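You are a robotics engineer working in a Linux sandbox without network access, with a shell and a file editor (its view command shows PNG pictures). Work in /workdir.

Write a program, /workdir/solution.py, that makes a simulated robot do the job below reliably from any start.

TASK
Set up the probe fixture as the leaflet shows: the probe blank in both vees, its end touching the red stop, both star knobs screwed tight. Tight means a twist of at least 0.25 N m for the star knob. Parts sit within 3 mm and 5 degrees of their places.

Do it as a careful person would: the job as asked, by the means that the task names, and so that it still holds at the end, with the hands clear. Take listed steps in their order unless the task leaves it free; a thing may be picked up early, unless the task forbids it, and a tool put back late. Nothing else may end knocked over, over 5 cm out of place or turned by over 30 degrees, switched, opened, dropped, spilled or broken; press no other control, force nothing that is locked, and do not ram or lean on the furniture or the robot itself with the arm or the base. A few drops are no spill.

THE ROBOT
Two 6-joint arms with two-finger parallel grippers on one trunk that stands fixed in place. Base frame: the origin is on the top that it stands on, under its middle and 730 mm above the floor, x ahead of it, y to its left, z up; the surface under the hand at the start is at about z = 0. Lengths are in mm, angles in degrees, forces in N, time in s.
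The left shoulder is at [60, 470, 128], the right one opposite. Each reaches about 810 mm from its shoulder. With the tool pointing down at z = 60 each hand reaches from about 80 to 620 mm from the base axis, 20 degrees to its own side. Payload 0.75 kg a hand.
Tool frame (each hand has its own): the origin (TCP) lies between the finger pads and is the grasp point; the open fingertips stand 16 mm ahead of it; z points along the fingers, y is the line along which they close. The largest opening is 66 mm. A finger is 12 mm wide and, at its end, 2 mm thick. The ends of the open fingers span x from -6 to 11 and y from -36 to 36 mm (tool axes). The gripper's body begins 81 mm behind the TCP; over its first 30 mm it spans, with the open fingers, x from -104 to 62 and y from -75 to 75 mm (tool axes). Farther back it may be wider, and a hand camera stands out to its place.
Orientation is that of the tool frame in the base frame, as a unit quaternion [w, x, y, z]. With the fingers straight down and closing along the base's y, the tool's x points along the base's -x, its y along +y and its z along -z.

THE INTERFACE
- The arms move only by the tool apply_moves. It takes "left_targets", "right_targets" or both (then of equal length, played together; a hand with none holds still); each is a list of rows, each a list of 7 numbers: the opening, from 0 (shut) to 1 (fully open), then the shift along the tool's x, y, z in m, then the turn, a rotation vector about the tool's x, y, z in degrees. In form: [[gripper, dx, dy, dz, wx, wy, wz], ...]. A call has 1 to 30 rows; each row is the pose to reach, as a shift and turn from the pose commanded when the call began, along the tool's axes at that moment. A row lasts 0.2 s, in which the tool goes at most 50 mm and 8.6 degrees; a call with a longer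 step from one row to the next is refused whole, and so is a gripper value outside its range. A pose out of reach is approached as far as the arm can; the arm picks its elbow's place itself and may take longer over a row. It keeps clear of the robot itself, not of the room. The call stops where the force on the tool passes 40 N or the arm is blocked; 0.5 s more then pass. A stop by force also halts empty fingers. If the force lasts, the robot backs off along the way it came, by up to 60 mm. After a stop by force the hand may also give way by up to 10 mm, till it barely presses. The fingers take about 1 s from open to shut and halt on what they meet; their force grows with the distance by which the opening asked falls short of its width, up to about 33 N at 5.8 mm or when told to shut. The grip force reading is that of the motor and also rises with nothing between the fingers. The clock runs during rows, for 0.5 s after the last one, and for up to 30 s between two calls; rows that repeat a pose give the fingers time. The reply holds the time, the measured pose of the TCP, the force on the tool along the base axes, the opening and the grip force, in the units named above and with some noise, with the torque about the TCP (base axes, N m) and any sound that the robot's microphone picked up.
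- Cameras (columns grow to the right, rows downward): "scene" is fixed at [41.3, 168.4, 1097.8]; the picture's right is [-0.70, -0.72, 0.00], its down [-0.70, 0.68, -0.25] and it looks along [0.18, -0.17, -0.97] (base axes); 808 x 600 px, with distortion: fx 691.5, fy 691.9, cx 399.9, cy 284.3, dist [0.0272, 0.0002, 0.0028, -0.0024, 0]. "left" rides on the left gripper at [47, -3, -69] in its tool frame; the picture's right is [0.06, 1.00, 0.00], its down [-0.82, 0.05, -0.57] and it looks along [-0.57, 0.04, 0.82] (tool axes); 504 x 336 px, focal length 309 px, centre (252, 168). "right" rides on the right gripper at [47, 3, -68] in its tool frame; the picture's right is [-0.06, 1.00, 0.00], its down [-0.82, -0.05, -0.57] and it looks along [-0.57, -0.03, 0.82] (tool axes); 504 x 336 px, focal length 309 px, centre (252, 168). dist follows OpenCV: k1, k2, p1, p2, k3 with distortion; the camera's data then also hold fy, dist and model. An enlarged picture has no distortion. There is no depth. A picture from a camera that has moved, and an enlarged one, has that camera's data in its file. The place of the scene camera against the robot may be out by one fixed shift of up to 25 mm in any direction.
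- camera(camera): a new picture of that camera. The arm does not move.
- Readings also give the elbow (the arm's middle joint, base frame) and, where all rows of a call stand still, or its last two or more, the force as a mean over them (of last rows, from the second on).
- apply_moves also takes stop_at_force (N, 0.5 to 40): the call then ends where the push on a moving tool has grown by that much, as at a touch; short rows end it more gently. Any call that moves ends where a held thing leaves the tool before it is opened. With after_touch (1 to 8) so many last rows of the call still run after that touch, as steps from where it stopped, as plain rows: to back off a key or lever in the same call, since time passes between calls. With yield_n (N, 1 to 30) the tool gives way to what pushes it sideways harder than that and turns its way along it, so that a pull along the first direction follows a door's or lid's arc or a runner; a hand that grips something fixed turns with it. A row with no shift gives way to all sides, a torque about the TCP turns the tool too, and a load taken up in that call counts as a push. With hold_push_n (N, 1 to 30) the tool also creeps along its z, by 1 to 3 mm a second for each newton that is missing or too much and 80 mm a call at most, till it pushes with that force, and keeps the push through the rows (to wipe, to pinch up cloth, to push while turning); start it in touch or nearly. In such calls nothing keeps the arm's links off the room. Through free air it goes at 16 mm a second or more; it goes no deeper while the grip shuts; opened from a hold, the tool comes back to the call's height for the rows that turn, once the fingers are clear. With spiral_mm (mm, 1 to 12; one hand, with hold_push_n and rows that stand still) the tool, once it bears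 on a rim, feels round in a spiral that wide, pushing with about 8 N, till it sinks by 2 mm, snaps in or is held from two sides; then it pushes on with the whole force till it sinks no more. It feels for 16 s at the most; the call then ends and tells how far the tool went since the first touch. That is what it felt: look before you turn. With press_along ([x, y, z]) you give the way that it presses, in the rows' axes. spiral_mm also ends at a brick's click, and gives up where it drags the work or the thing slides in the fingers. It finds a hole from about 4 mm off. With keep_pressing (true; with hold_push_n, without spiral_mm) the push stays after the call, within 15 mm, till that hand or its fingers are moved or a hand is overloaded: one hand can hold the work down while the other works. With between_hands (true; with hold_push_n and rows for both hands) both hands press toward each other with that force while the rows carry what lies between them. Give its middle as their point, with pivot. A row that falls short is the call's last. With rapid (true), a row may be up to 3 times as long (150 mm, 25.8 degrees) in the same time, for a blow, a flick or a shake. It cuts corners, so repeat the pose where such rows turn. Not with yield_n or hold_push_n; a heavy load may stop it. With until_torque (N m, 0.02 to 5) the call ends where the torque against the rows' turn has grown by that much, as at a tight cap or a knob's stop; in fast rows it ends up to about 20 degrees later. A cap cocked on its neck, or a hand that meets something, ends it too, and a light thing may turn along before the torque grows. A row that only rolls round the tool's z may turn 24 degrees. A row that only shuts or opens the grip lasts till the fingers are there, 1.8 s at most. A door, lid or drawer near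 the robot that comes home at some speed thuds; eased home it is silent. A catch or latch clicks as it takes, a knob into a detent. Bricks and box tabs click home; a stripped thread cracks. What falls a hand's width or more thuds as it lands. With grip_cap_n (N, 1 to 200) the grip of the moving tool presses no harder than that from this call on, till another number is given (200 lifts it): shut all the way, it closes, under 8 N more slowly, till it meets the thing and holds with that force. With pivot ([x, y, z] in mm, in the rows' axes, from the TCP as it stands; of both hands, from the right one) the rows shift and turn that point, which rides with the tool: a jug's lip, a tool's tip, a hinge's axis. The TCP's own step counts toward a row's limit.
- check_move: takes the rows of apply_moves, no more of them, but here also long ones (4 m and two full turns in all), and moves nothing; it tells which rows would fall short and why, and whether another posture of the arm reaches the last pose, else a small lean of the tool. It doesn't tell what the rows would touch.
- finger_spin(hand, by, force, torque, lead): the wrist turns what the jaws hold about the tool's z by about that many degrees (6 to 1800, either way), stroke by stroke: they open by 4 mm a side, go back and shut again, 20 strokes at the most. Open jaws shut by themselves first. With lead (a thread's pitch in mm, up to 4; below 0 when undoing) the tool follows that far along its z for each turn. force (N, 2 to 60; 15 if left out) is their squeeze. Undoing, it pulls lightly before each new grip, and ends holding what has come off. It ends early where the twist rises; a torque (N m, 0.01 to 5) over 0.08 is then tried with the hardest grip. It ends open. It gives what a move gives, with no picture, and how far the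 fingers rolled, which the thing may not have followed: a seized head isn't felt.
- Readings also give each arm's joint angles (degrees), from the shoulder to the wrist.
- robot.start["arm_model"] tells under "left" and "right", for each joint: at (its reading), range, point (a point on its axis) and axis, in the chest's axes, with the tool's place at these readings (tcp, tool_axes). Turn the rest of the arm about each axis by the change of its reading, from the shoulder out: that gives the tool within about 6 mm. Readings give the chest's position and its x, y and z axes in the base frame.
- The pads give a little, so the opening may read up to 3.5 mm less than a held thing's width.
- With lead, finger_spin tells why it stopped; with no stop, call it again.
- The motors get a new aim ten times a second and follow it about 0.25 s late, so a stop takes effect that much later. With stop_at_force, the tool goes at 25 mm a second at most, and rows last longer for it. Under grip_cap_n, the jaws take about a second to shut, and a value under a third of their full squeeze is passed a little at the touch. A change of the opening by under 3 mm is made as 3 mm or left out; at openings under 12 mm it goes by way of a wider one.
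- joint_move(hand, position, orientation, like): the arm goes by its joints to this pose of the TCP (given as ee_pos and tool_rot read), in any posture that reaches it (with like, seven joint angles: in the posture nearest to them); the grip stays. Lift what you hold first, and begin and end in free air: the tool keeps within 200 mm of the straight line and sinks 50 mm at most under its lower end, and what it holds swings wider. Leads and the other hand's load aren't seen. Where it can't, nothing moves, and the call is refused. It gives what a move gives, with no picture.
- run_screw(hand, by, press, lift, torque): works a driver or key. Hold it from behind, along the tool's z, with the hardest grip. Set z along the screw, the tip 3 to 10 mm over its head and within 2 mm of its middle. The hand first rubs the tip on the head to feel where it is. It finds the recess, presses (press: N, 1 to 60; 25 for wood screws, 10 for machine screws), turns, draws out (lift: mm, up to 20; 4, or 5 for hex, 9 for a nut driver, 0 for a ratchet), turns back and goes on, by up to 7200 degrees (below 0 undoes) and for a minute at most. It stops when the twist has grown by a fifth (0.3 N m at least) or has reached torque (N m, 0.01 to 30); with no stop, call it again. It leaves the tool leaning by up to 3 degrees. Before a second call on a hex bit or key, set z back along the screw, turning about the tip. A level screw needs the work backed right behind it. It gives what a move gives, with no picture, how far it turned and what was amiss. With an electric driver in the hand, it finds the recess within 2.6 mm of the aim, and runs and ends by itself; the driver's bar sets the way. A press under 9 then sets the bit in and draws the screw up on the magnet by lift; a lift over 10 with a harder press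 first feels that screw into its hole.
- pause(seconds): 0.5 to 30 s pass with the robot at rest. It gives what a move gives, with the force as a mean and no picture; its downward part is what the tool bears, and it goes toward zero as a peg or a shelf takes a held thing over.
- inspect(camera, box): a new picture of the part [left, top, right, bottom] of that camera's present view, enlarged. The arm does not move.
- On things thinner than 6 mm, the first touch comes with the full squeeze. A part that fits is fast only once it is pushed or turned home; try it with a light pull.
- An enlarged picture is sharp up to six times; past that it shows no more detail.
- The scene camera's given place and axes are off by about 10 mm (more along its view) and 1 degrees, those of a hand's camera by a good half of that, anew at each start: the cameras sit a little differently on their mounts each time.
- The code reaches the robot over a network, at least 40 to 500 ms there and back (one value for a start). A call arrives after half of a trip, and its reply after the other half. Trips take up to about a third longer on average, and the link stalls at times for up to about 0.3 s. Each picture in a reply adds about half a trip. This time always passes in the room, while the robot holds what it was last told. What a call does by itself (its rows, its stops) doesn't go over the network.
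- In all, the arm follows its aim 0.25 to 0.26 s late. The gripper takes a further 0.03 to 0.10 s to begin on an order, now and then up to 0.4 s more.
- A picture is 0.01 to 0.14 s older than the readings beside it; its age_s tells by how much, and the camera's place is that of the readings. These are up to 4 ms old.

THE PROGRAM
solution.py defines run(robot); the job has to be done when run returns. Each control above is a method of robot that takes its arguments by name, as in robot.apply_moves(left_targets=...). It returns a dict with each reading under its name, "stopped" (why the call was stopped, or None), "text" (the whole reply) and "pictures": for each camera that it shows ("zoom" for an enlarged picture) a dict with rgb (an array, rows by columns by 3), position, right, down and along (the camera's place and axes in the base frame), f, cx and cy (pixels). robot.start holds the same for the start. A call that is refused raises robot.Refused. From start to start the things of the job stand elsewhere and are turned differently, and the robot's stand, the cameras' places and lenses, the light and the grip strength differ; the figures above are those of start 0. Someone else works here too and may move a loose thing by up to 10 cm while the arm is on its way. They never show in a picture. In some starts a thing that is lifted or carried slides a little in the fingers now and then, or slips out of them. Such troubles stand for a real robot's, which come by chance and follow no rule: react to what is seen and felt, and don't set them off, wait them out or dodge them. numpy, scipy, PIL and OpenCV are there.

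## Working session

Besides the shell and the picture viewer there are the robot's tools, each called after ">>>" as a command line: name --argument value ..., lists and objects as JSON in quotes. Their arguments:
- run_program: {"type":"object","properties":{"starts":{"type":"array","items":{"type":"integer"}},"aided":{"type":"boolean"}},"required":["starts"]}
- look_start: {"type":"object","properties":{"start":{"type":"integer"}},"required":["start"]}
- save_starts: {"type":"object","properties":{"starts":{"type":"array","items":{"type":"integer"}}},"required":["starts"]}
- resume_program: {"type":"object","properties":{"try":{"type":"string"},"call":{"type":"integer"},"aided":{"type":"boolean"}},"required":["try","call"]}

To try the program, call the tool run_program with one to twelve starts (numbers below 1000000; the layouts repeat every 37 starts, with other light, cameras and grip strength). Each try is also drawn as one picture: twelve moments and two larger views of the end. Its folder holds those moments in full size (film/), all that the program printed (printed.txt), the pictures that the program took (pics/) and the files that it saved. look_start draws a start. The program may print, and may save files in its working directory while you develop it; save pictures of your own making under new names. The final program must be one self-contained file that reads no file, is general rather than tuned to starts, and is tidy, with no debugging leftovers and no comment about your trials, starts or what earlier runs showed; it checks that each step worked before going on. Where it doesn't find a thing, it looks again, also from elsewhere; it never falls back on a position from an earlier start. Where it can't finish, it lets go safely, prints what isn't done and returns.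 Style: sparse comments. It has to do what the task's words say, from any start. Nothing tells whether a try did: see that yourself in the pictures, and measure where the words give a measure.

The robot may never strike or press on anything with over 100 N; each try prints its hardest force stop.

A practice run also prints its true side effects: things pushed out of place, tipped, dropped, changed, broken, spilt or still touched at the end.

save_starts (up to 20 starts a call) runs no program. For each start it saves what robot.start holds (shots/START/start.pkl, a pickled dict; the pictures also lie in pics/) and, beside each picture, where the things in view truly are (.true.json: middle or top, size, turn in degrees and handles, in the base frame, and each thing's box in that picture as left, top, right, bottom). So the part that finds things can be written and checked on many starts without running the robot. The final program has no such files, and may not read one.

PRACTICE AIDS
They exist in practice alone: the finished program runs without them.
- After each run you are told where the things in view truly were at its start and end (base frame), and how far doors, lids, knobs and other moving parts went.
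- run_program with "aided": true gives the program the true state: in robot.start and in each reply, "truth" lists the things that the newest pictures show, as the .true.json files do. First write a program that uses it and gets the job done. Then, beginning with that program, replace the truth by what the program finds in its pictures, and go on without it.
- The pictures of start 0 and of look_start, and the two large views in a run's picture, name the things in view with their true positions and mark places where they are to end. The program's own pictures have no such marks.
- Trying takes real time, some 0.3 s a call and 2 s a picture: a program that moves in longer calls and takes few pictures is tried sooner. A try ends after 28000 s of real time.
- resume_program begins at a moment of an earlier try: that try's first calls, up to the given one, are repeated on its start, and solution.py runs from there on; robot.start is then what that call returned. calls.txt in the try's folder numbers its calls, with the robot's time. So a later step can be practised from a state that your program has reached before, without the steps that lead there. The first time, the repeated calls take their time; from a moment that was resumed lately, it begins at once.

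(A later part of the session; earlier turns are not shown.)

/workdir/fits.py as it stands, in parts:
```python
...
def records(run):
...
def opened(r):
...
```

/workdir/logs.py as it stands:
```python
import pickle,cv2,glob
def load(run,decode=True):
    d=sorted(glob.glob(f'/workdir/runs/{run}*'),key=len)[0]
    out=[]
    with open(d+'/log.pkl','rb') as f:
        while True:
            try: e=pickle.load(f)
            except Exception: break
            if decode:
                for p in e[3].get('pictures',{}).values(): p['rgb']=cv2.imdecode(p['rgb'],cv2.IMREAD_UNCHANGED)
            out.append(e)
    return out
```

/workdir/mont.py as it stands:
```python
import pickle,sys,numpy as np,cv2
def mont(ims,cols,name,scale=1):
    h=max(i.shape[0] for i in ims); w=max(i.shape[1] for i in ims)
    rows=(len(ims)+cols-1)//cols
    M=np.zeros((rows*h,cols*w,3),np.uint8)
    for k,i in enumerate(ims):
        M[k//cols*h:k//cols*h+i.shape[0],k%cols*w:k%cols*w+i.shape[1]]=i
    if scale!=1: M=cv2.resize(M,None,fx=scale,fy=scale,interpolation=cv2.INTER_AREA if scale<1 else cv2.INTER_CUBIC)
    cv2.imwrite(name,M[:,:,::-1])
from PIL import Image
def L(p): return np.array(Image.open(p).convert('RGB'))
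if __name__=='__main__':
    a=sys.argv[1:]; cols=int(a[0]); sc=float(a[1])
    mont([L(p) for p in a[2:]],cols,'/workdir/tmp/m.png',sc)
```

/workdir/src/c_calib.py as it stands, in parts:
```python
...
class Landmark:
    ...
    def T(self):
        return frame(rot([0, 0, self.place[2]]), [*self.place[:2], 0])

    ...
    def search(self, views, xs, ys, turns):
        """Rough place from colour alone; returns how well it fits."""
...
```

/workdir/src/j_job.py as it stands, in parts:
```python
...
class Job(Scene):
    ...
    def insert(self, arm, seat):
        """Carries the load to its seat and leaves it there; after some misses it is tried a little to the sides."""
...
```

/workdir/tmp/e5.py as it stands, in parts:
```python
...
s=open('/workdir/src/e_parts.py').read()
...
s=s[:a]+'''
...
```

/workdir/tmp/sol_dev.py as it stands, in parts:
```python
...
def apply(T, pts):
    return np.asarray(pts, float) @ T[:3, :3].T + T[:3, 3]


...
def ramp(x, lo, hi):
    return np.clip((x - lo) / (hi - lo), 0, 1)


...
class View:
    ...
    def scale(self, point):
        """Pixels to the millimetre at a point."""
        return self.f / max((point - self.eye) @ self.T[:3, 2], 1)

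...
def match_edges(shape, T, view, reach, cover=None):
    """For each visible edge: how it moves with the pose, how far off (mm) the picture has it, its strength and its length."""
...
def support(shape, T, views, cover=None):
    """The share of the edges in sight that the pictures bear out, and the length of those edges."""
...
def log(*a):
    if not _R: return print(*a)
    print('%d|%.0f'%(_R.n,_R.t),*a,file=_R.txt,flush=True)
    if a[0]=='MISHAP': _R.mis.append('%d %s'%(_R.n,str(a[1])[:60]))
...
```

```bash
cd /workdir && export OMP_NUM_THREADS=1 && python fits.py --s=.6 --c=4 022_start90 813 836 1042 1048 1055 && sed -n 1,60p fits.py
```

```text
"""offline access to the dumped fits"""
import pickle,glob,zlib,types,sys
from logs import load
from mont import mont
exec(open('/workdir/solution.py').read())
KINDS={k.name:k for k in STEPS}
def records(run):
    d=sorted(glob.glob(f'/workdir/runs/{run}*'),key=len)[0]; L=load(run,False)
    pics={n:list(r['pictures'].values())[0] for n,name,kw,r in L if name in('inspect','camera')}
    recs=[kw|dict(n=n) for n,name,kw,r in L if name=='note:fit' and 'views' in kw]
    if not recs:
        with open(d+'/fits.pkl','rb') as f:
            while True:
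                try: recs.append(pickle.load(f))
                except EOFError: break
    for r in recs: r['pics']=pics; r['run']=run
    return recs
def opened(r):
    views=[]
    for v in r['views']:
        p=r['pics'][v['n']]; rgb=cv2.imdecode(p['rgb'],-1)
        rig=types.SimpleNamespace(mat=v['mat'],given_mount=np.eye(4),chain=types.SimpleNamespace(inverse=lambda T:None))
        keep=View.refresh; View.refresh=lambda s:None
        x=View(rig,dict(p,rgb=rgb),0); View.refresh=keep
        x.set_pose(v['T']); x.hidden=np.unpackbits(np.frombuffer(zlib.decompress(v['hidden']),np.uint8) if isinstance(v['hidden'],bytes) else v['hidden']).reshape(336,504); x.raw=rgb; x.n=v['n']; views.append(x)
    t=Terrain.__new__(Terrain); t.grown={}; t.fixed=[]
    t.height,t.floor=(np.frombuffer(zlib.decompress(r[k]),np.float32).reshape(Terrain.SIZE).copy() for k in('height','floor'))
    return KINDS[r['kind']],views,t
def draw(view,shape,T,text='',col=(0,255,255),im=None):
    im=np.ascontiguousarray(view.raw[...,:3]).copy() if im is None else im
    if shape is not None:
        X,span,_=shape.edges(apply(inv(T),view.eye))
        for u in view.project(apply(T,X)): cv2.circle(im,tuple(np.round(u*16).astype(int).tolist()),14,col,-1,16,4)
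    return cv2.putText(im,text,(4,16),0,.55,(255,255,0),1)
if __name__=='__main__':
    a=sys.argv[1:]; sc=.85; cols=3
    while a[0].startswith('--'):
        k,v=a.pop(0)[2:].split('='); sc,cols=(float(v),cols) if k=='s' else (sc,int(v))
    ims=[]
    for item in a:
        if '_' in item: R=records(item); continue
        n=int(item)
        if n<0: ims.append(cv2.putText(cv2.imdecode(R[0]['pics'][-n]['rgb'],-1)[...,:3].copy(),str(-n),(4,16),0,.55,(255,255,0),1))
        for r in R:
            if r['n']==n:
                kind,views,t=opened(r)
                ims+=[draw(v,kind.shape,r['T'],'%s %d/%d'%(r['run'][9:],v.n,n)) for v in (views[-1:] if r['where']=='reach_for' else views)]
    mont(ims,cols,'/workdir/tmp/m.png',sc)
```

View /workdir/tmp/m.png

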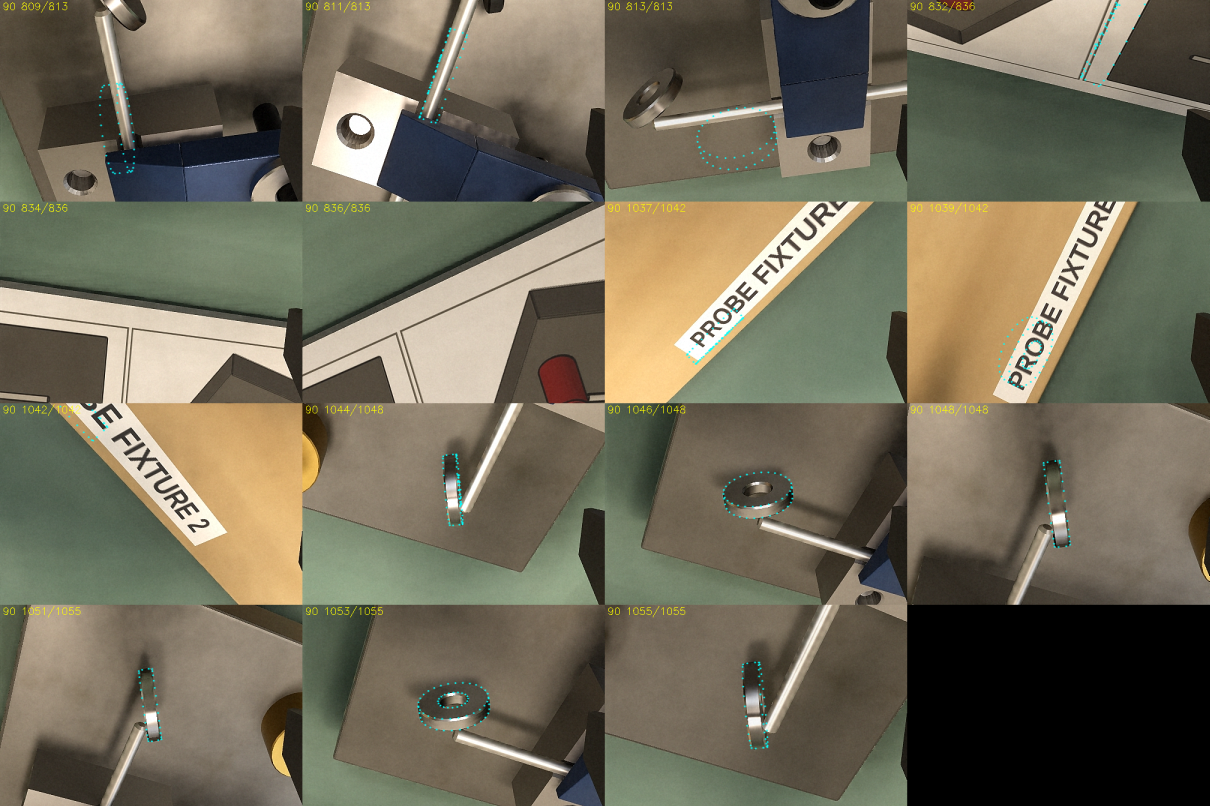

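```bash
cd /workdir && sed -n '/^def support/,/^$/p' src/d_shapes.py; cat src/d_shapes.py | sed -n 1,160p; ls *.py tmp/*.py
```

```text
def support(shape, T, views, cover=None):
    """The share of the edges in sight that the pictures bear out, and the length of those edges."""
    met, total = 0.0, 8.0
    for view in views:
        _, r, strength, length = match_edges(shape, T, view, 0.8, cover)
        tolerance = max(0.45, 1 / view.scale(apply(T, shape.centre)))
        met += length @ (ramp(strength, 0.03, 0.14) * np.exp(-(r / tolerance) ** 2))
        total += length.sum()
    return met / total, total


def sphere_points(n):
    z, a = 1 - (2 * np.arange(n) + 1) / n, np.arange(n) * np.pi * (3 - 5 ** 0.5)
    return np.column_stack([np.sqrt(1 - z * z) * np.cos(a), np.sqrt(1 - z * z) * np.sin(a), z]).astype(np.float32)


SIDES = sphere_points(160)


def evenly(weights, count):
    """Indices drawn at even steps through the weights."""
    total = weights.cumsum()
    return np.searchsorted(total, (np.arange(count) + 0.5) / count * total[-1])


def densify(points, spacing):
    """Rows of points with more put in between, so that no step is longer than the spacing."""
    out = [points[:1]]
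        n = int(np.ceil(np.linalg.norm(b - a, axis=-1).max() / spacing))
        out.append(np.linspace(a, b, n + 1)[1:])
    return np.concatenate(out)


class Shape:
    """A solid lofted through closed loops of points; marks are circles (centre, radius) on its top or, at height 0, underneath."""

    def __init__(self, loops, depth, marks=(), creased=True):
        self.depth = depth
        P = densify(loops, 3.0)
        Q = np.roll(P, -1, 1)
        area = np.cross(Q[:-1] - P[1:], Q[1:] - P[:-1]) / 2
        normal = area / (np.linalg.norm(area, axis=-1, keepdims=True) + 1e-9)
        self.skin = ((P[:-1] + P[1:] + Q[:-1] + Q[1:]) / 4).reshape(-1, 3)
        self.area = area.reshape(-1, 3)
        self.corners = np.unique(loops.reshape(-1, 3).round(3), axis=0)
        self.centre = (self.corners.min(0) + self.corners.max(0)) / 2
        self.radius = np.linalg.norm(self.corners - self.centre, axis=1).max()
        self.extremes = np.unique(self.corners[(self.corners @ SIDES[::3].T).argmax(0)], axis=0) - self.centre
        self.samples = np.vstack([self.extremes, self.skin[evenly(np.linalg.norm(self.area, axis=1), 80)] - self.centre])
        groups = [(P[1:-1], Q[1:-1], normal[:-1], normal[1:]), (P[1:], P[:-1], np.roll(normal, 1, 1), normal)]
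        a, b, n1, n2 = (np.concatenate([g[k].reshape(-1, 3) for g in groups]) for k in range(4))
        bend = (n1 * n2).sum(1)
        real = (bend < 0.9999) & (np.linalg.norm(b - a, axis=1) > 0.05)
        pieces = [((a + b)[real] / 2, (b - a)[real], n1[real], n2[real], (bend[real] < 0.87) & creased)]
        for centre, radius in marks:
            (X, t), out = circle(centre, radius, 20), np.tile(UP if centre[2] else -UP, (20, 1))
            pieces.append((X, t * radius * np.pi / 10, out, out, np.ones(20, bool)))
        self.mid, self.span, self.n1, self.n2, self.sharp = joined(pieces)

    def unhidden(self, X, eye):
        way = (eye - X) / np.linalg.norm(eye - X, axis=1, keepdims=True)
        steps = np.array([1, 2, 3.5, 5.5, 8, 11, 15, 20, 26, 33])[:, None, None]
        return self.depth(X + steps * way).max(0) < 0.1

    def edges(self, eye):
        """Visible edges: midpoints, spans, and whether they are outline, with the outside to the span's right."""
        sight = eye - self.mid
        front1, front2 = (self.n1 * sight).sum(1) > 0, (self.n2 * sight).sum(1) > 0
        pick = np.flatnonzero((front1 != front2) | (self.sharp & front1))
        pick = pick[self.unhidden(self.mid[pick], eye)]
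        return self.mid[pick], self.span[pick] * np.where(front2[pick], -1, 1)[:, None], (front1 != front2)[pick]

    def crowns(self):
        """For each side that may be up: points on the faces that look that way."""
        size = np.linalg.norm(self.area, axis=1)
        return np.array([self.skin[evenly(np.maximum(self.area @ side - 0.6 * size, 0) + 1e-6 * size, 13)] for side in SIDES], np.float32)

    def sketches(self):
        """For each side it may be seen from: edge points, then as many points just along those edges."""
        rows = []
        for side in SIDES:
            X, span, _ = self.edges(self.centre + 250 * side)
            some = evenly(np.linalg.norm(np.cross(span, side), axis=1), 31 if self.radius < 60 else 93)
            rows.append(np.vstack([X[some], X[some] + 0.1 * span[some]]))
        return np.array(rows, np.float32)


def turned(profile, rings=(), lobes=0):
    """Solid of revolution from rows of radius, height and depth of the lobes' hollows."""
    rows = np.array([(*row, 0)[:3] for row in [(0, profile[0][1]), *profile, (0, profile[-1][1])]], float)
    a = np.linspace(0, 2 * np.pi, 8 * lobes or max(28, 2 * int(rows[:, 0].max())), endpoint=False)
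    r = rows[:, :1] - rows[:, 2:] * (1 - np.cos(lobes * a)) / 2
    heights = rows[:, 1] + np.arange(len(rows)) * 1e-4

    def depth(X):
        x, y, z = np.moveaxis(X, -1, 0)
        wall = np.interp(z, heights, rows[:, 0])
        if lobes:
            wall = wall - np.interp(z, heights, rows[:, 2]) * (1 - np.cos(lobes * np.arctan2(y, x))) / 2
        return np.minimum(wall - np.hypot(x, y), np.minimum(z - heights[0], heights[-1] - z))

    loops = np.stack([r * np.cos(a), r * np.sin(a), rows[:, 1:2] + 0 * a], -1)
    return Shape(loops, depth, [(UP * z, radius) for radius, z in rings], not lobes)


def block(width, profile, holes=()):
    """A bar along y whose top follows rows of y and height."""
    ys, tops = np.array(profile, float).T
    counts = np.ceil(np.array([tops.max(), width] * 2) / 3).astype(int)
    square = np.array([(-1, -1), (-1, 1), (1, 1), (1, -1), (-1, -1)], float)
    u, v = np.concatenate([np.linspace(a, b, n, endpoint=False) for a, b, n in zip(square, square[1:], counts)]).T
    stations = [(ys[0], tops[0], 0), *((y, top, 1) for y, top in profile), (ys[-1], tops[-1], 0)]
    loops = np.array([np.column_stack([u * size * width / 2, y + 0 * u, (1 + v * size) * top / 2]) for y, top, size in stations])

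    def depth(X):
        x, y, z = np.moveaxis(X, -1, 0)
        return np.minimum.reduce([width / 2 - np.abs(x), y - ys[0], ys[-1] - y, z, np.interp(y, ys, tops) - z])

    return Shape(loops, depth, [(np.array([0, y, z]), radius) for y, radius in holes for z in (0, np.interp(y, ys, tops))])


def match_edges(shape, T, view, reach, cover=None):
    """For each visible edge: how it moves with the pose, how far off (mm) the picture has it, its strength and its length."""
    X, span, _ = shape.edges(apply(inv(T), view.eye))
    X, span, centre = apply(T, X), span @ T[:3, :3].T, apply(T, shape.centre)
    uv, normal = view.normals(X, span)
    keep = view.clear(uv) & (True if cover is None else ~cover(view.eye, X))
    if keep.sum() < 4:
        return np.zeros((0, 6)), *np.zeros((3, 0))
    X, span, uv, normal = X[keep], span[keep], uv[keep], normal[keep]
    scale = view.scale(X.mean(0))
    offset, strength = view.find_edges(uv, normal, max(1.5, reach * scale))
    length = np.linalg.norm(np.cross(span, unit(X.mean(0) - view.eye)), axis=1)
    return view.slopes(X, normal, centre) / scale, offset / scale, strength, length


def information(*spreads):
    return np.diag(np.array(spreads, float) ** -2)


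def fit_pose(shape, T, views, reaches, prior, cover=None):
    """Pulls a pose onto the pictures' edges; prior is the information matrix that holds it where it was."""
    moved = np.zeros(6)
    for reach in reaches:
        H, g = prior.copy(), -prior @ moved
        centre = apply(T, shape.centre)
        for view in views:
            J, r, strength, length = match_edges(shape, T, view, reach, cover)
            noise = max(reach / 3, 0.4 / view.scale(centre), 0.12)
            w = length * ramp(strength, 0.04, 0.25) * pull(r, noise) * 0.2 / noise ** 2
            H += J.T @ (J * w[:, None])
            g += J.T @ (w * r)
        d = np.linalg.solve(H, g)
        T, moved = nudged(T, d, centre), moved + d
    return T


def support(shape, T, views, cover=None):
    """The share of the edges in sight that the pictures bear out, and the length of those edges."""
    met, total = 0.0, 8.0
    for view in views:
        _, r, strength, length = match_edges(shape, T, view, 0.8, cover)
        tolerance = max(0.45, 1 / view.scale(apply(T, shape.centre)))
        met += length @ (ramp(strength, 0.03, 0.14) * np.exp(-(r / tolerance) ** 2))
        total += length.sum()
    return met / total, total
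an_kf.py
an_move.py
an_move2.py
an_move3.py
build.py
cal1.py
common.py
det0.py
det1.py
det2.py
dims.py
dims2.py
ed.py
ev_cal.py
ev_gauge.py
ev_gauge0.py
fits.py
lint.py
logs.py
mk_gauge.py
mont.py
plot.py
replay.py
replay_old.py
shots.py
show.py
solution.py
st_in.py
state_at.py
t1.py
t_all.py
t_gap.py
t_knob.py
t_knob2.py
t_plan.py
tmp/e1.py
tmp/e2.py
tmp/e3.py
tmp/e4.py
tmp/e5.py
tmp/e6.py
tmp/e7.py
tmp/ex0.py
tmp/ex1.py
tmp/ex2.py
tmp/hov.py
tmp/mc.py
tmp/mc0.py
tmp/mk_sv.py
tmp/mv.py
tmp/mv2.py
tmp/mvs.py
tmp/p1.py
tmp/p2.py
tmp/q1.py
tmp/q10.py
tmp/q11.py
tmp/q2.py
tmp/q3.py
tmp/q4.py
tmp/q5.py
tmp/q6.py
tmp/q7.py
tmp/q8.py
tmp/q9.py
tmp/sc.py
tmp/sc2.py
tmp/sc3.py
tmp/sc4.py
tmp/sc5.py
tmp/sc6.py
tmp/sc9.py
tmp/sol_dev.py
tmp/st.py
tmp/sv.py
tmp/w2.py
tmp/w3.py
tmp/w4.py
tmp/w5.py
tmp/ws.py
tr.py
tr2.py
```

```bash
cd /workdir; grep -h "examine " runs/02[012]_start*/log.txt | grep -v "examine first" | awk '{for(i=1;i<=NF;i++) if($i=="score"){s=$(i+1); t=substr($(i+2),2)+0; if (s>=0.42 && s<0.6) print}}' | cut -c1-150 | head -60
```

```text
463|846 examine probe blank [395.35 382.61  30.46] moved [-0.43  0.7  -1.  ] tilt 90 score 0.54 T1
488|818 examine probe blank [408.27 356.14  31.01] moved [ 0.39 -0.45  0.2 ] tilt 90 score 0.52 T1
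114|212 examine dowel pin [277.47 289.52  24.02] moved [0.09 0.14 0.3 ] tilt 0 score 0.58 T1
268|446 examine dowel pin [194.62 529.81   6.45] moved [-0.37  0.74  2.62] tilt 90 score 0.48 T72
516|836 examine probe blank [384.57 368.15  30.71] moved [-0.29  0.89  0.13] tilt 90 score 0.46 T2
530|861 examine probe blank [385.08 368.17  31.31] moved [0.5  0.02 0.59] tilt 90 score 0.52 T2
115|228 examine dowel pin [315.18 485.4   23.48] moved [-0.25  0.04 -0.28] tilt 0 score 0.54 T2
855|1417 examine washer [ 541.99 -155.61    6.35] moved [ 6.71 -0.85 -2.32] tilt 51 score 0.46 T292
888|1504 examine washer [ 542.19 -134.99    7.14] moved [ 3.46 -0.69 -3.5 ] tilt 48 score 0.45 T304
895|1522 examine washer [ 542.83 -153.29    7.17] moved [0.84 2.32 0.82] tilt 46 score 0.48 T294
1012|1815 examine washer [ 543.23 -116.67    6.69] moved [ 4.57 17.17 -0.52] tilt 133 score 0.49 T316
1019|1832 examine washer [542.74 -92.63   7.26] moved [ 4.22 18.66 -0.93] tilt 132 score 0.44 T327
1026|1850 examine washer [ 541.88 -138.2     8.24] moved [ 0.24 12.44 -0.18] tilt 134 score 0.49 T302
1033|1868 examine washer [535.32 -67.27   8.4 ] moved [-5.94 -4.3  -0.38] tilt 81 score 0.50 T305
1040|1886 examine washer [535.64 -67.19   7.72] moved [ 0.32  0.08 -0.68] tilt 79 score 0.46 T306
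1047|1905 examine washer [ 541.5  -140.49    8.51] moved [-0.38 -2.29  0.26] tilt 133 score 0.45 T300
1070|1962 examine washer [ 542.62 -116.13    7.43] moved [ 5.1   2.72 -1.33] tilt 133 score 0.48 T315
1089|2013 examine washer [ 542.81 -114.83    7.18] moved [ 0.19  1.3  -0.25] tilt 48 score 0.43 T316
1113|2075 examine washer [543.15 -86.85   7.05] moved [ 2.23 -4.28 -2.18] tilt 132 score 0.44 T324
1126|2109 examine washer [543.26 -89.57   7.28] moved [ 0.11 -2.72  0.23] tilt 133 score 0.47 T326
1150|2171 examine washer [543.34 -86.45   6.83] moved [ 3.09 -2.32 -2.82] tilt 48 score 0.46 T324
1192|2283 examine washer [541.07 -46.37   9.9 ] moved [ 1.43 13.07 -0.85] tilt 133 score 0.51 T298
1221|2360 examine washer [543.13 -79.92   7.34] moved [ 4.45  4.48 -1.26] tilt 47 score 0.47 T319
217|416 examine dowel pin [315.04 441.11  23.69] moved [ 0.02  0.13 -0.09] tilt 0 score 0.54 T0
315|600 examine height setter [ 539.36 -227.03   11.58] moved [-0.1   0.07 -0.39] tilt 90 score 0.59 T1
483|913 examine probe blank [441.18 364.42  31.2 ] moved [-0.3   0.25  0.49] tilt 90 score 0.59 T1
532|1004 examine probe blank [446.63 317.09  30.56] moved [-0.29 -0.38 -0.37] tilt 90 score 0.57 T1
208|354 examine dowel pin [263.73 331.56  23.52] moved [-0.18  0.09 -0.36] tilt 0 score 0.59 T2
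476|760 examine probe blank [381.25 290.78  30.87] moved [0.11 1.47 0.5 ] tilt 90 score 0.55 T2
691|1284 examine probe blank [383.23 -46.98  43.93] moved [ 2.01 -1.26 -1.04] tilt 90 score 0.58 T2
114|215 examine dowel pin [277.92 356.22  23.76] moved [-0.15  0.18 -0.14] tilt 0 score 0.52 T2
211|372 examine dowel pin [267.9  323.32  23.62] moved [-0.09  0.16 -0.19] tilt 0 score 0.58 T1
302|492 examine vee block [454.97 392.8   16.47] moved [-1.16 -0.04  0.35] tilt 18 score 0.57 T2
530|889 examine probe blank [393.45 362.65  30.66] moved [ 0.05 -0.85 -0.23] tilt 90 score 0.51 T2
146|276 examine dowel pin [283.55 282.23  24.15] moved [-0.06 -0.14  0.27] tilt 0 score 0.56 T1
275|485 examine vee block [461.92 293.16  18.12] moved [-0.28  0.17  0.35] tilt 14 score 0.51 T0
511|844 examine probe blank [403.47 359.62  29.46] moved [-0.35 -1.3  -1.17] tilt 90 score 0.51 T2
236|498 examine dowel pin [311.79 -48.97   4.11] moved [-0.23 -0.1  -0.22] tilt 90 score 0.56 T1
614|1294 examine probe blank [396.86 364.9   30.65] moved [-0.17  1.65  0.01] tilt 90 score 0.55 T2
504|860 examine probe blank [443.41 371.4   30.8 ] moved [-0.24  1.48 -0.42] tilt 90 score 0.59 T1
149|272 examine dowel pin [254.29 389.98  23.66] moved [-0.37  0.08 -0.22] tilt 180 score 0.57 T2
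474|798 examine probe blank [376.2  387.31  30.82] moved [-0.38  3.04  0.12] tilt 90 score 0.46 T2
821|1494 examine star knob [ 457.55 -249.23   15.13] moved [-0.28  0.28  0.26] tilt 50 score 0.46 T999
483|742 examine probe blank [397.28 300.68  30.7 ] moved [-0.28  0.16 -0.26] tilt 90 score 0.56 T3
460|739 examine probe blank [447.45 308.36  30.65] moved [-0.1  -0.28  0.06] tilt 90 score 0.55 T1
456|722 examine probe blank [452.09 311.84  30.57] moved [ 0.32  0.19 -0.31] tilt 90 score 0.52 T2
492|832 examine probe blank [398.66 263.74  30.81] moved [-0.18 -0.5  -0.  ] tilt 90 score 0.55 T1
488|772 examine probe blank [457.45 266.35  31.2 ] moved [ 1.   -1.46  0.35] tilt 90 score 0.50 T1
583|1034 examine probe blank [449.33 361.84  30.72] moved [ 0.05 -1.47 -0.03] tilt 90 score 0.46 T2
245|471 examine vee block [504.82 253.84  17.13] moved [-0.11 -0.14  0.31] tilt 35 score 0.52 T2
467|904 examine probe blank [440.03 313.15  30.8 ] moved [-0.25 -0.51 -0.08] tilt 90 score 0.58 T2
543|933 examine probe blank [459.51 316.14  30.98] moved [-0.34 -2.28  0.31] tilt 90 score 0.54 T4
476|805 examine probe blank [381.82 371.28  30.82] moved [ 0.36  0.6  -0.19] tilt 90 score 0.50 T2
445|874 examine probe blank [384.07 356.12  30.9 ] moved [-0.58  1.4  -0.49] tilt 90 score 0.58 T1
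485|956 examine probe blank [395.04 272.82  31.13] moved [0.26 0.57 0.36] tilt 90 score 0.43 T2
1042|1876 examine washer [ 238.06 -332.22   17.74] moved [ 1.91 17.69  0.77] tilt 66 score 0.42 T94
```

```bash
cd /workdir && cat > tmp/wd.py <<'EOF'
import sys,re,glob,pickle,os
sys.path.insert(0,'/workdir'); os.chdir('/workdir')
from fits import *
import scipy.linalg as sl
def worst(shape,T,views,cover):
    A,B=np.zeros((3,3)),np.eye(3)*1.0; per=[]
    for view in views:
        J,r,strength,length=match_edges(shape,T,view,0.8,cover)
        tol=max(0.45,1/view.scale(apply(T,shape.centre)))
        met=ramp(strength,0.03,0.14)*np.exp(-(r/tol)**2)
        j=J[:,3:]
        A+=j.T@(j*(length*met)[:,None]); B+=j.T@(j*length[:,None]); per.append(length.sum())
    return sl.eigh(A,B,eigvals_only=True)[0],per
out=[]
for d in sorted(glob.glob('runs/0'+sys.argv[1]+'_start*')):
    run=os.path.basename(d)
    lines={int(l.split('|')[0]):l for l in open(d+'/log.txt') if ' examine ' in l and 'examine first' not in l}
    for r in records(run):
        if r['where']!='examine': continue
        l=lines[r['n']]; m=re.search(r'tilt (\d+) score (\S+) T(\d+)',l)
        if not m: continue
        kind,views,t=opened(r)
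        w,per=worst(kind.shape,r['T'],views,t.hides); s=support(kind.shape,r['T'],views,t.hides)[0]
        out.append((run,r['n'],kind.name,int(m[1]),float(m[2]),int(m[3]),s,w,per))
pickle.dump(out,open('tmp/wd%s.pkl'%sys.argv[1].strip('[]'),'wb'))
EOF
export OMP_NUM_THREADS=1; ls runs | cut -c1-3 | uniq | tail -6; (python tmp/wd.py 18; python tmp/wd.py 20) & (python tmp/wd.py 21; python tmp/wd.py 22); wait; ls tmp/wd*
```

```text
017
018
019
020
021
022
tmp/wd.py
tmp/wd18.pkl
tmp/wd20.pkl
tmp/wd21.pkl
tmp/wd22.pkl
```

```bash
cd /workdir && cat > tmp/wd2.py <<'EOF'
import pickle,glob,numpy as np
np.set_printoptions(precision=2,suppress=True,linewidth=200)
R=sum((pickle.load(open(f,'rb')) for f in sorted(glob.glob('/workdir/tmp/wd*.pkl'))),[])
for k in sorted({r[2] for r in R}):
    t=[r for r in R if r[2]==k and r[5]<6 and r[4]>=0.42]; f=[r for r in R if r[2]==k and r[5]>15 and r[5]<999 and 0.25<r[4]<0.72]
    ratio=np.array([r[7]/r[6] for r in t])
    print(k,len(t),'true worst/share pct',np.percentile(ratio,[0,2,10,50]),'worst',np.percentile([r[7] for r in t],[0,2,10,50]))
    for r in sorted(t,key=lambda r:r[7])[:2]: print('     low true',r[:6],'%.2f %.2f'%r[6:8],np.array(r[8]).round())
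    for r in f: print('     false?',r[:6],'%.2f %.2f'%r[6:8],np.array(r[8]).round())
EOF
python tmp/wd2.py
```

```text
dowel pin 223 true worst/share pct [0.54 0.69 0.81 0.92] worst [0.33 0.42 0.52 0.66]
     low true ('022_start85', 150, 'dowel pin', 0, 0.61, 4) 0.61 0.33 [64. 84. 86.]
     low true ('018_start32', 456, 'dowel pin', 0, 0.54, 0) 0.55 0.37 [86. 80. 88.]
     false? ('018_start32', 235, 'dowel pin', 5, 0.26, 52) 0.26 0.21 [44. 46. 45.]
     false? ('018_start32', 296, 'dowel pin', 152, 0.3, 213) 0.34 0.17 [55. 55. 78.]
     false? ('018_start32', 302, 'dowel pin', 174, 0.27, 51) 0.27 0.22 [42. 49. 44.]
     false? ('018_start32', 366, 'dowel pin', 135, 0.32, 212) 0.35 0.22 [78. 77. 58.]
     false? ('018_start32', 372, 'dowel pin', 58, 0.26, 56) 0.32 0.24 [90. 82. 89.]
     false? ('018_start32', 432, 'dowel pin', 90, 0.31, 198) 0.34 0.17 [96. 96. 95.]
     false? ('018_start32', 438, 'dowel pin', 128, 0.28, 52) 0.31 0.20 [62. 82. 80.]
     false? ('020_start15', 268, 'dowel pin', 90, 0.48, 72) 0.53 0.43 [90. 96. 95.]
end stop 59 true worst/share pct [0.28 0.52 0.81 0.94] worst [0.18 0.37 0.58 0.69]
     low true ('021_start62', 382, 'end stop', 0, 0.63, 1) 0.63 0.18 [160. 171.]
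     low true ('022_start73', 352, 'end stop', 0, 0.7, 2) 0.70 0.35 [157. 172.]
heel post 106 true worst/share pct [0.58 0.8  0.86 0.91] worst [0.38 0.56 0.59 0.67]
     low true ('022_start88', 553, 'heel post', 0, 0.64, 1) 0.64 0.38 [153. 153.]
     low true ('020_start17', 427, 'heel post', 0, 0.68, 3) 0.68 0.54 [154. 156.]
height setter 59 true worst/share pct [0.77 0.81 0.85 0.93] worst [0.46 0.52 0.56 0.73]
     low true ('020_start19', 315, 'height setter', 90, 0.59, 1) 0.59 0.46 [176. 145. 186.]
     low true ('020_start19', 347, 'height setter', 90, 0.63, 0) 0.63 0.52 [186. 145. 145.]
probe blank 47 true worst/share pct [0.12 0.21 0.43 0.59] worst [0.09 0.1  0.22 0.36]
     low true ('020_start32', 636, 'probe blank', 90, 0.72, 1) 0.72 0.09 [209. 108. 280. 213. 192.]
     low true ('021_start46', 474, 'probe blank', 90, 0.46, 2) 0.46 0.10 [200. 255. 125. 246. 307.]
     false? ('020_start17', 479, 'probe blank', 90, 0.61, 17) 0.62 0.34 [226. 247. 117. 227. 195.]
star knob 37 true worst/share pct [0.82 0.84 0.89 0.95] worst [0.58 0.58 0.63 0.78]
     low true ('022_start65', 790, 'star knob', 90, 0.7, 0) 0.70 0.58 [224. 196. 213.]
     low true ('022_start65', 815, 'star knob', 90, 0.68, 1) 0.68 0.58 [194. 186. 180.]
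     false? ('018_start31', 726, 'star knob', 0, 0.7, 90) 0.70 0.61 [189. 199.]
     false? ('020_start8', 816, 'star knob', 0, 0.64, 85) 0.64 0.49 [186. 189.]
     false? ('022_start71', 901, 'star knob', 45, 0.66, 234) 0.66 0.64 [203. 191. 197.]
strap clamp 106 true worst/share pct [0.55 0.68 0.75 0.87] worst [0.35 0.49 0.57 0.7 ]
     low true ('020_start13', 601, 'strap clamp', 0, 0.63, 2) 0.63 0.35 [299. 332.]
     low true ('022_start76', 487, 'strap clamp', 0, 0.7, 2) 0.70 0.44 [363. 209.]
vee block 117 true worst/share pct [0.69 0.74 0.83 0.92] worst [0.42 0.48 0.56 0.72]
     low true ('018_start8', 403, 'vee block', 86, 0.55, 1) 0.61 0.42 [314. 364. 302.]
     low true ('018_start8', 594, 'vee block', 85, 0.56, 1) 0.62 0.46 [364. 314. 302.]
     false? ('022_start73', 282, 'vee block', 87, 0.29, 152) 0.41 0.17 [291. 388. 153.]
washer 102 true worst/share pct [0.74 0.77 0.85 0.92] worst [0.46 0.5  0.6  0.67]
     low true ('018_start31', 660, 'washer', 0, 0.6, 1) 0.60 0.46 [123. 126.]
     low true ('021_start37', 751, 'washer', 0, 0.67, 4) 0.67 0.49 [122. 123.]
     false? ('020_start17', 708, 'washer', 0, 0.71, 16) 0.71 0.63 [125. 124.]
     false? ('020_start17', 855, 'washer', 51, 0.46, 292) 0.51 0.22 [ 61.  91. 109.]
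     false? ('020_start17', 862, 'washer', 56, 0.29, 68) 0.33 0.13 [107. 107.  65.]
     false? ('020_start17', 888, 'washer', 48, 0.45, 304) 0.50 0.23 [ 43.  49. 104.]
     false? ('020_start17', 895, 'washer', 46, 0.48, 294) 0.54 0.21 [104.  77.  48.]
     false? ('020_start17', 903, 'washer', 83, 0.37, 299) 0.41 0.07 [80. 91. 67.]
     false? ('020_start17', 919, 'washer', 132, 0.33, 322) 0.39 0.21 [80. 51. 70.]
     false? ('020_start17', 925, 'washer', 74, 0.37, 299) 0.42 0.09 [88. 69. 71.]
     false? ('020_start17', 931, 'washer', 111, 0.26, 270) 0.29 0.07 [97. 77. 77.]
     false? ('020_start17', 937, 'washer', 48, 0.41, 294) 0.47 0.20 [104.  51.  60.]
     false? ('020_start17', 954, 'washer', 135, 0.36, 315) 0.50 0.16 [66. 86. 91.]
     false? ('020_start17', 961, 'washer', 89, 0.32, 299) 0.36 0.15 [82. 60. 76.]
     false? ('020_start17', 995, 'washer', 135, 0.37, 319) 0.50 0.18 [85. 66. 51.]
     false? ('020_start17', 1012, 'washer', 133, 0.49, 316) 0.58 0.22 [51. 51. 61.]
     false? ('020_start17', 1019, 'washer', 132, 0.44, 327) 0.51 0.14 [80. 48. 51.]
     false? ('020_start17', 1026, 'washer', 134, 0.49, 302) 0.54 0.09 [65. 88. 85.]
     false? ('020_start17', 1033, 'washer', 81, 0.5, 305) 0.56 0.08 [73. 89. 62.]
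     false? ('020_start17', 1040, 'washer', 79, 0.46, 306) 0.51 0.11 [84. 73. 74.]
     false? ('020_start17', 1047, 'washer', 133, 0.45, 300) 0.56 0.11 [49. 90. 91.]
     false? ('020_start17', 1054, 'washer', 133, 0.38, 313) 0.46 0.19 [68. 76. 49.]
     false? ('020_start17', 1070, 'washer', 133, 0.48, 315) 0.53 0.18 [85. 47. 47.]
     false? ('020_start17', 1077, 'washer', 124, 0.34, 317) 0.38 0.17 [58. 79. 72.]
     false? ('020_start17', 1083, 'washer', 3, 0.38, 312) 0.38 0.16 [33. 38. 50.]
     false? ('020_start17', 1089, 'washer', 48, 0.43, 316) 0.47 0.14 [ 55.  51. 107.]
     false? ('020_start17', 1096, 'washer', 135, 0.31, 324) 0.35 0.21 [82. 50. 71.]
     false? ('020_start17', 1113, 'washer', 132, 0.44, 324) 0.49 0.22 [51. 39. 81.]
     false? ('020_start17', 1120, 'washer', 131, 0.34, 325) 0.40 0.26 [92. 58. 51.]
     false? ('020_start17', 1126, 'washer', 133, 0.47, 326) 0.52 0.20 [47. 62. 83.]
     false? ('020_start17', 1133, 'washer', 134, 0.36, 327) 0.41 0.12 [81. 79. 64.]
     false? ('020_start17', 1150, 'washer', 48, 0.46, 324) 0.51 0.27 [ 48.  38. 105.]
     false? ('020_start17', 1163, 'washer', 48, 0.34, 288) 0.38 0.06 [ 45. 108.  51.]
     false? ('020_start17', 1169, 'washer', 46, 0.32, 324) 0.36 0.22 [ 65. 110.  91.]
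     false? ('020_start17', 1186, 'washer', 48, 0.41, 323) 0.46 0.24 [ 80.  43. 106.]
     false? ('020_start17', 1192, 'washer', 133, 0.51, 298) 0.56 0.29 [86. 68. 89.]
     false? ('020_start17', 1199, 'washer', 134, 0.3, 289) 0.34 0.10 [56. 85. 49.]
     false? ('020_start17', 1205, 'washer', 48, 0.4, 302) 0.45 0.15 [ 78. 101.  58.]
     false? ('020_start17', 1221, 'washer', 47, 0.47, 319) 0.53 0.30 [ 46.  33. 101.]
     false? ('022_start90', 813, 'washer', 93, 0.33, 34) 0.37 0.13 [75. 78. 88.]
     false? ('022_start90', 836, 'washer', 93, 0.69, 130) 0.76 0.03 [73.  0.  0.]
     false? ('022_start90', 843, 'washer', 89, 0.36, 114) 0.40 0.15 [106.  40.  91.]
     false? ('022_start90', 859, 'washer', 54, 0.33, 61) 0.36 0.22 [ 91.  95. 118.]
     false? ('022_start90', 865, 'washer', 47, 0.27, 241) 0.36 0.13 [74. 70. 83.]
     false? ('022_start90', 877, 'washer', 125, 0.4, 171) 0.47 0.27 [68. 85. 70.]
     false? ('022_start90', 921, 'washer', 67, 0.35, 57) 0.39 0.27 [ 95.  51. 111.]
     false? ('022_start90', 927, 'washer', 61, 0.33, 74) 0.43 0.21 [109.  91.  66.]
     false? ('022_start90', 933, 'washer', 84, 0.31, 124) 0.34 0.08 [ 91. 115. 120.]
     false? ('022_start90', 985, 'washer', 61, 0.29, 523) 0.42 0.17 [ 76. 106.  86.]
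     false? ('022_start90', 1042, 'washer', 66, 0.42, 94) 0.51 0.31 [ 91. 106.  26.]
```

```bash
cd /workdir && cat src/state.py; cat src/b_sight.py | sed -n 60,150p
```

```text
import pickle as _pk, gzip as _gz
def _named():
    t={k:v for k,v in globals().items() if isinstance(v,(Kind,Shape)) and k.isupper()}
    for k,v in list(t.items()):
        if isinstance(v,Kind): t[k+'.shape']=v.shape
    for k,v in FURNISHINGS.items():
        for i,(s,T) in enumerate(v): t['F%s%d'%(k,i)]=s
    t.update({k:v for k,v in globals().items() if isinstance(v,type) and k in 'Job Scene Arm Rig Chain Friction Calibration Landmark Part Load View Terrain'.split() or k.startswith('is_')})
    return t
def save_state(job,path,extra=None):
    ids={id(v):k for k,v in _named().items()}; ids[id(job.arms[0].robot)]='robot'
    class P(_pk.Pickler):
        def persistent_id(s,o):
            if isinstance(o,np.ndarray) and o.ndim>1 and o.shape[-2:]==(336,504) and o.ndim==3: return 'none'
            if isinstance(o,np.ndarray) and o.shape[:2]==(336,504) and id(o) not in keep: return 'blank%d'%o.ndim
            return ids.get(id(o))
    keep={id(a) for p in job.parts for v in p.views for a in (v.rgb,v.hidden)}
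    with _gz.open(path,'wb',1) as f: P(f).dump((job,extra))
def load_state(path,robot):
    t=_named(); t.update(robot=robot,none=None,blank2=np.zeros((336,504),np.uint8),blank3=np.zeros((336,504,3),np.uint8))
    class U(_pk.Unpickler):
        def persistent_load(s,k): return t[k]
    with _gz.open(path,'rb') as f: return U(f).load()
        return self.rig.joints_at(self.lens)

    def refresh(self):
        self.set_pose(self.rig.camera_pose(self.q))
        self.hidden = np.zeros(self.rgb.shape[:2], np.uint8)
        for side in (-1, 1):
            X = finger_points(FINGER_SHADE, self.width, side)
            self.hide(X[:12])
            self.hide(X[8:])
        if self.load is not None:
            self.hide(np.concatenate([self.load + 1.5 * heading(a) for a in (0, 90, 180, 270)]))

    def hide(self, X):
        """Masks a thing that rides with the tool."""
        c = apply(inv(self.rig.mount), X)
        uv = c[:, :2] / np.maximum(c[:, 2:], 3) * self.f + self.centre
        cv2.fillConvexPoly(self.hidden, cv2.convexHull(np.round(uv).astype(np.int32)), 1)

    def set_pose(self, T):
        self.T, self.eye = T, T[:3, 3]

    def project(self, X):
        c = (X - self.eye) @ self.T[:3, :3]
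        return c[..., :2] / np.maximum(c[..., 2:], 1) * self.f + self.centre

    def scale(self, point):
        """Pixels to the millimetre at a point."""
        return self.f / max((point - self.eye) @ self.T[:3, 2], 1)

    def clear(self, uv):
        return remap(self.hidden, uv, cv2.INTER_NEAREST, 1) == 0

    def tones(self, uv):
        return tones(remap(self.rgb, uv)) - self.rig.mat

    def normals(self, X, tangent):
        """Image points, and image normals that point to the tangent's right as the camera sees it."""
        uv = self.project(X)
        d = self.project(X + 0.1 * tangent) - uv
        d /= np.linalg.norm(d, axis=-1, keepdims=True) + 1e-9
        return uv, np.stack([-d[..., 1], d[..., 0]], -1)

    def slopes(self, X, normal, about):
        """How far each point moves along its image normal for a turn (degrees) about a point and for a shift."""
        c = (X - self.eye) @ self.T[:3, :3]
        g = np.column_stack([normal, -(normal * c[:, :2]).sum(1) / c[:, 2]]) * (self.f / c[:, 2:]) @ self.T[:3, :3].T
        return np.hstack([np.radians(np.cross(X - about, g)), g])

    def edge_gaps(self):
        """For eight directions of the normal, each pixel's distance to such an edge, in eighths of a pixel."""
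        if self.gaps is None:
            c = np.log(self.rgb.astype(np.float32) + 20)
            t = np.stack([c.mean(-1), 2 * (c[..., 0] - c[..., 1]), 1.4 * (c[..., 2] - c[..., 1])], -1)
            gx, gy = (cv2.Sobel(t, cv2.CV_32F, *d, scale=0.25) for d in ((1, 0), (0, 1)))
            xx, yy, xy = (gx * gx).sum(-1), (gy * gy).sum(-1), (gx * gy).sum(-1)
            size, way = np.sqrt(np.hypot(xx - yy, 2 * xy)), np.arctan2(2 * xy, xx - yy) / 2
            size = 1000 * np.maximum(size - GRAIN * self.grain * np.exp(-t[..., 0]), 0)
            edge = cv2.Canny((size * np.cos(way)).astype(np.int16), (size * np.sin(way)).astype(np.int16), CANNY, 2 * CANNY, L2gradient=True) > 0
            edge &= self.hidden == 0
            along = [edge & (np.cos(2 * way - k * np.pi / 4) > 0.68) for k in range(8)]
            self.gaps = np.array([8 * np.minimum(cv2.distanceTransform(np.uint8(~e), cv2.DIST_L2, 3), 31.9) for e in along], np.uint8)
        return self.gaps

    def profiles(self, uv, normal, offsets):
        line = uv[:, None] + normal[:, None] * offsets[:, None]
        along = np.stack([normal[:, 1], -normal[:, 0]], -1)[:, None]
        rgb = remap(self.rgb, np.stack([line - 1.3 * along, line, line + 1.3 * along])).astype(np.float32).mean(0)
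        return rgb, self.clear(line)

    def find_edges(self, uv, normal, reach, rise=None, masked=True):
        """Offset along the normal and strength of the best edge; rise weights the change of tones if its sense is known."""
        step = max(0.5, reach / 12)
        k = max(1, round(1 / step))
        n = int(reach / step) + k + 1
        offsets = np.arange(-n, n + 1) * step
        rgb, clear = self.profiles(uv, normal, offsets)
        if not masked:
            clear = np.ones_like(clear)
        d = rgb[:, 2 * k:] - rgb[:, :-2 * k]
        d *= np.maximum(1 - GRAIN * self.grain / (contrast(d) + 1e-6), 0)[..., None] / (ndimage.uniform_filter1d(rgb, 6 * k + 1, 1)[:, k:-k] + 14)
        e = contrast(d)
        if rise is not None:
            signed = (np.stack([d.mean(-1), d[..., 0] - d[..., 1], d[..., 2] - d[..., 1]], -1) * rise[:, None]).sum(-1)
            e = np.where(np.abs(rise).sum(1)[:, None] > 0, np.maximum(signed, 0), e)
        offsets = offsets[k:-k]
        a, b, c = e[:, :-2], e[:, 1:-1], e[:, 2:]
        peaks = (b >= a) & (b > c) & clear[:, :-2 * k - 2] & clear[:, 2 * k + 2:]
        j = (peaks * np.sqrt(np.minimum(b, 0.6)) * np.exp(-(offsets[1:-1] / reach) ** 2)).argmax(1)
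        i = np.arange(len(j))
        a, b, c = a[i, j], b[i, j], c[i, j]
        found = peaks[i, j]
```

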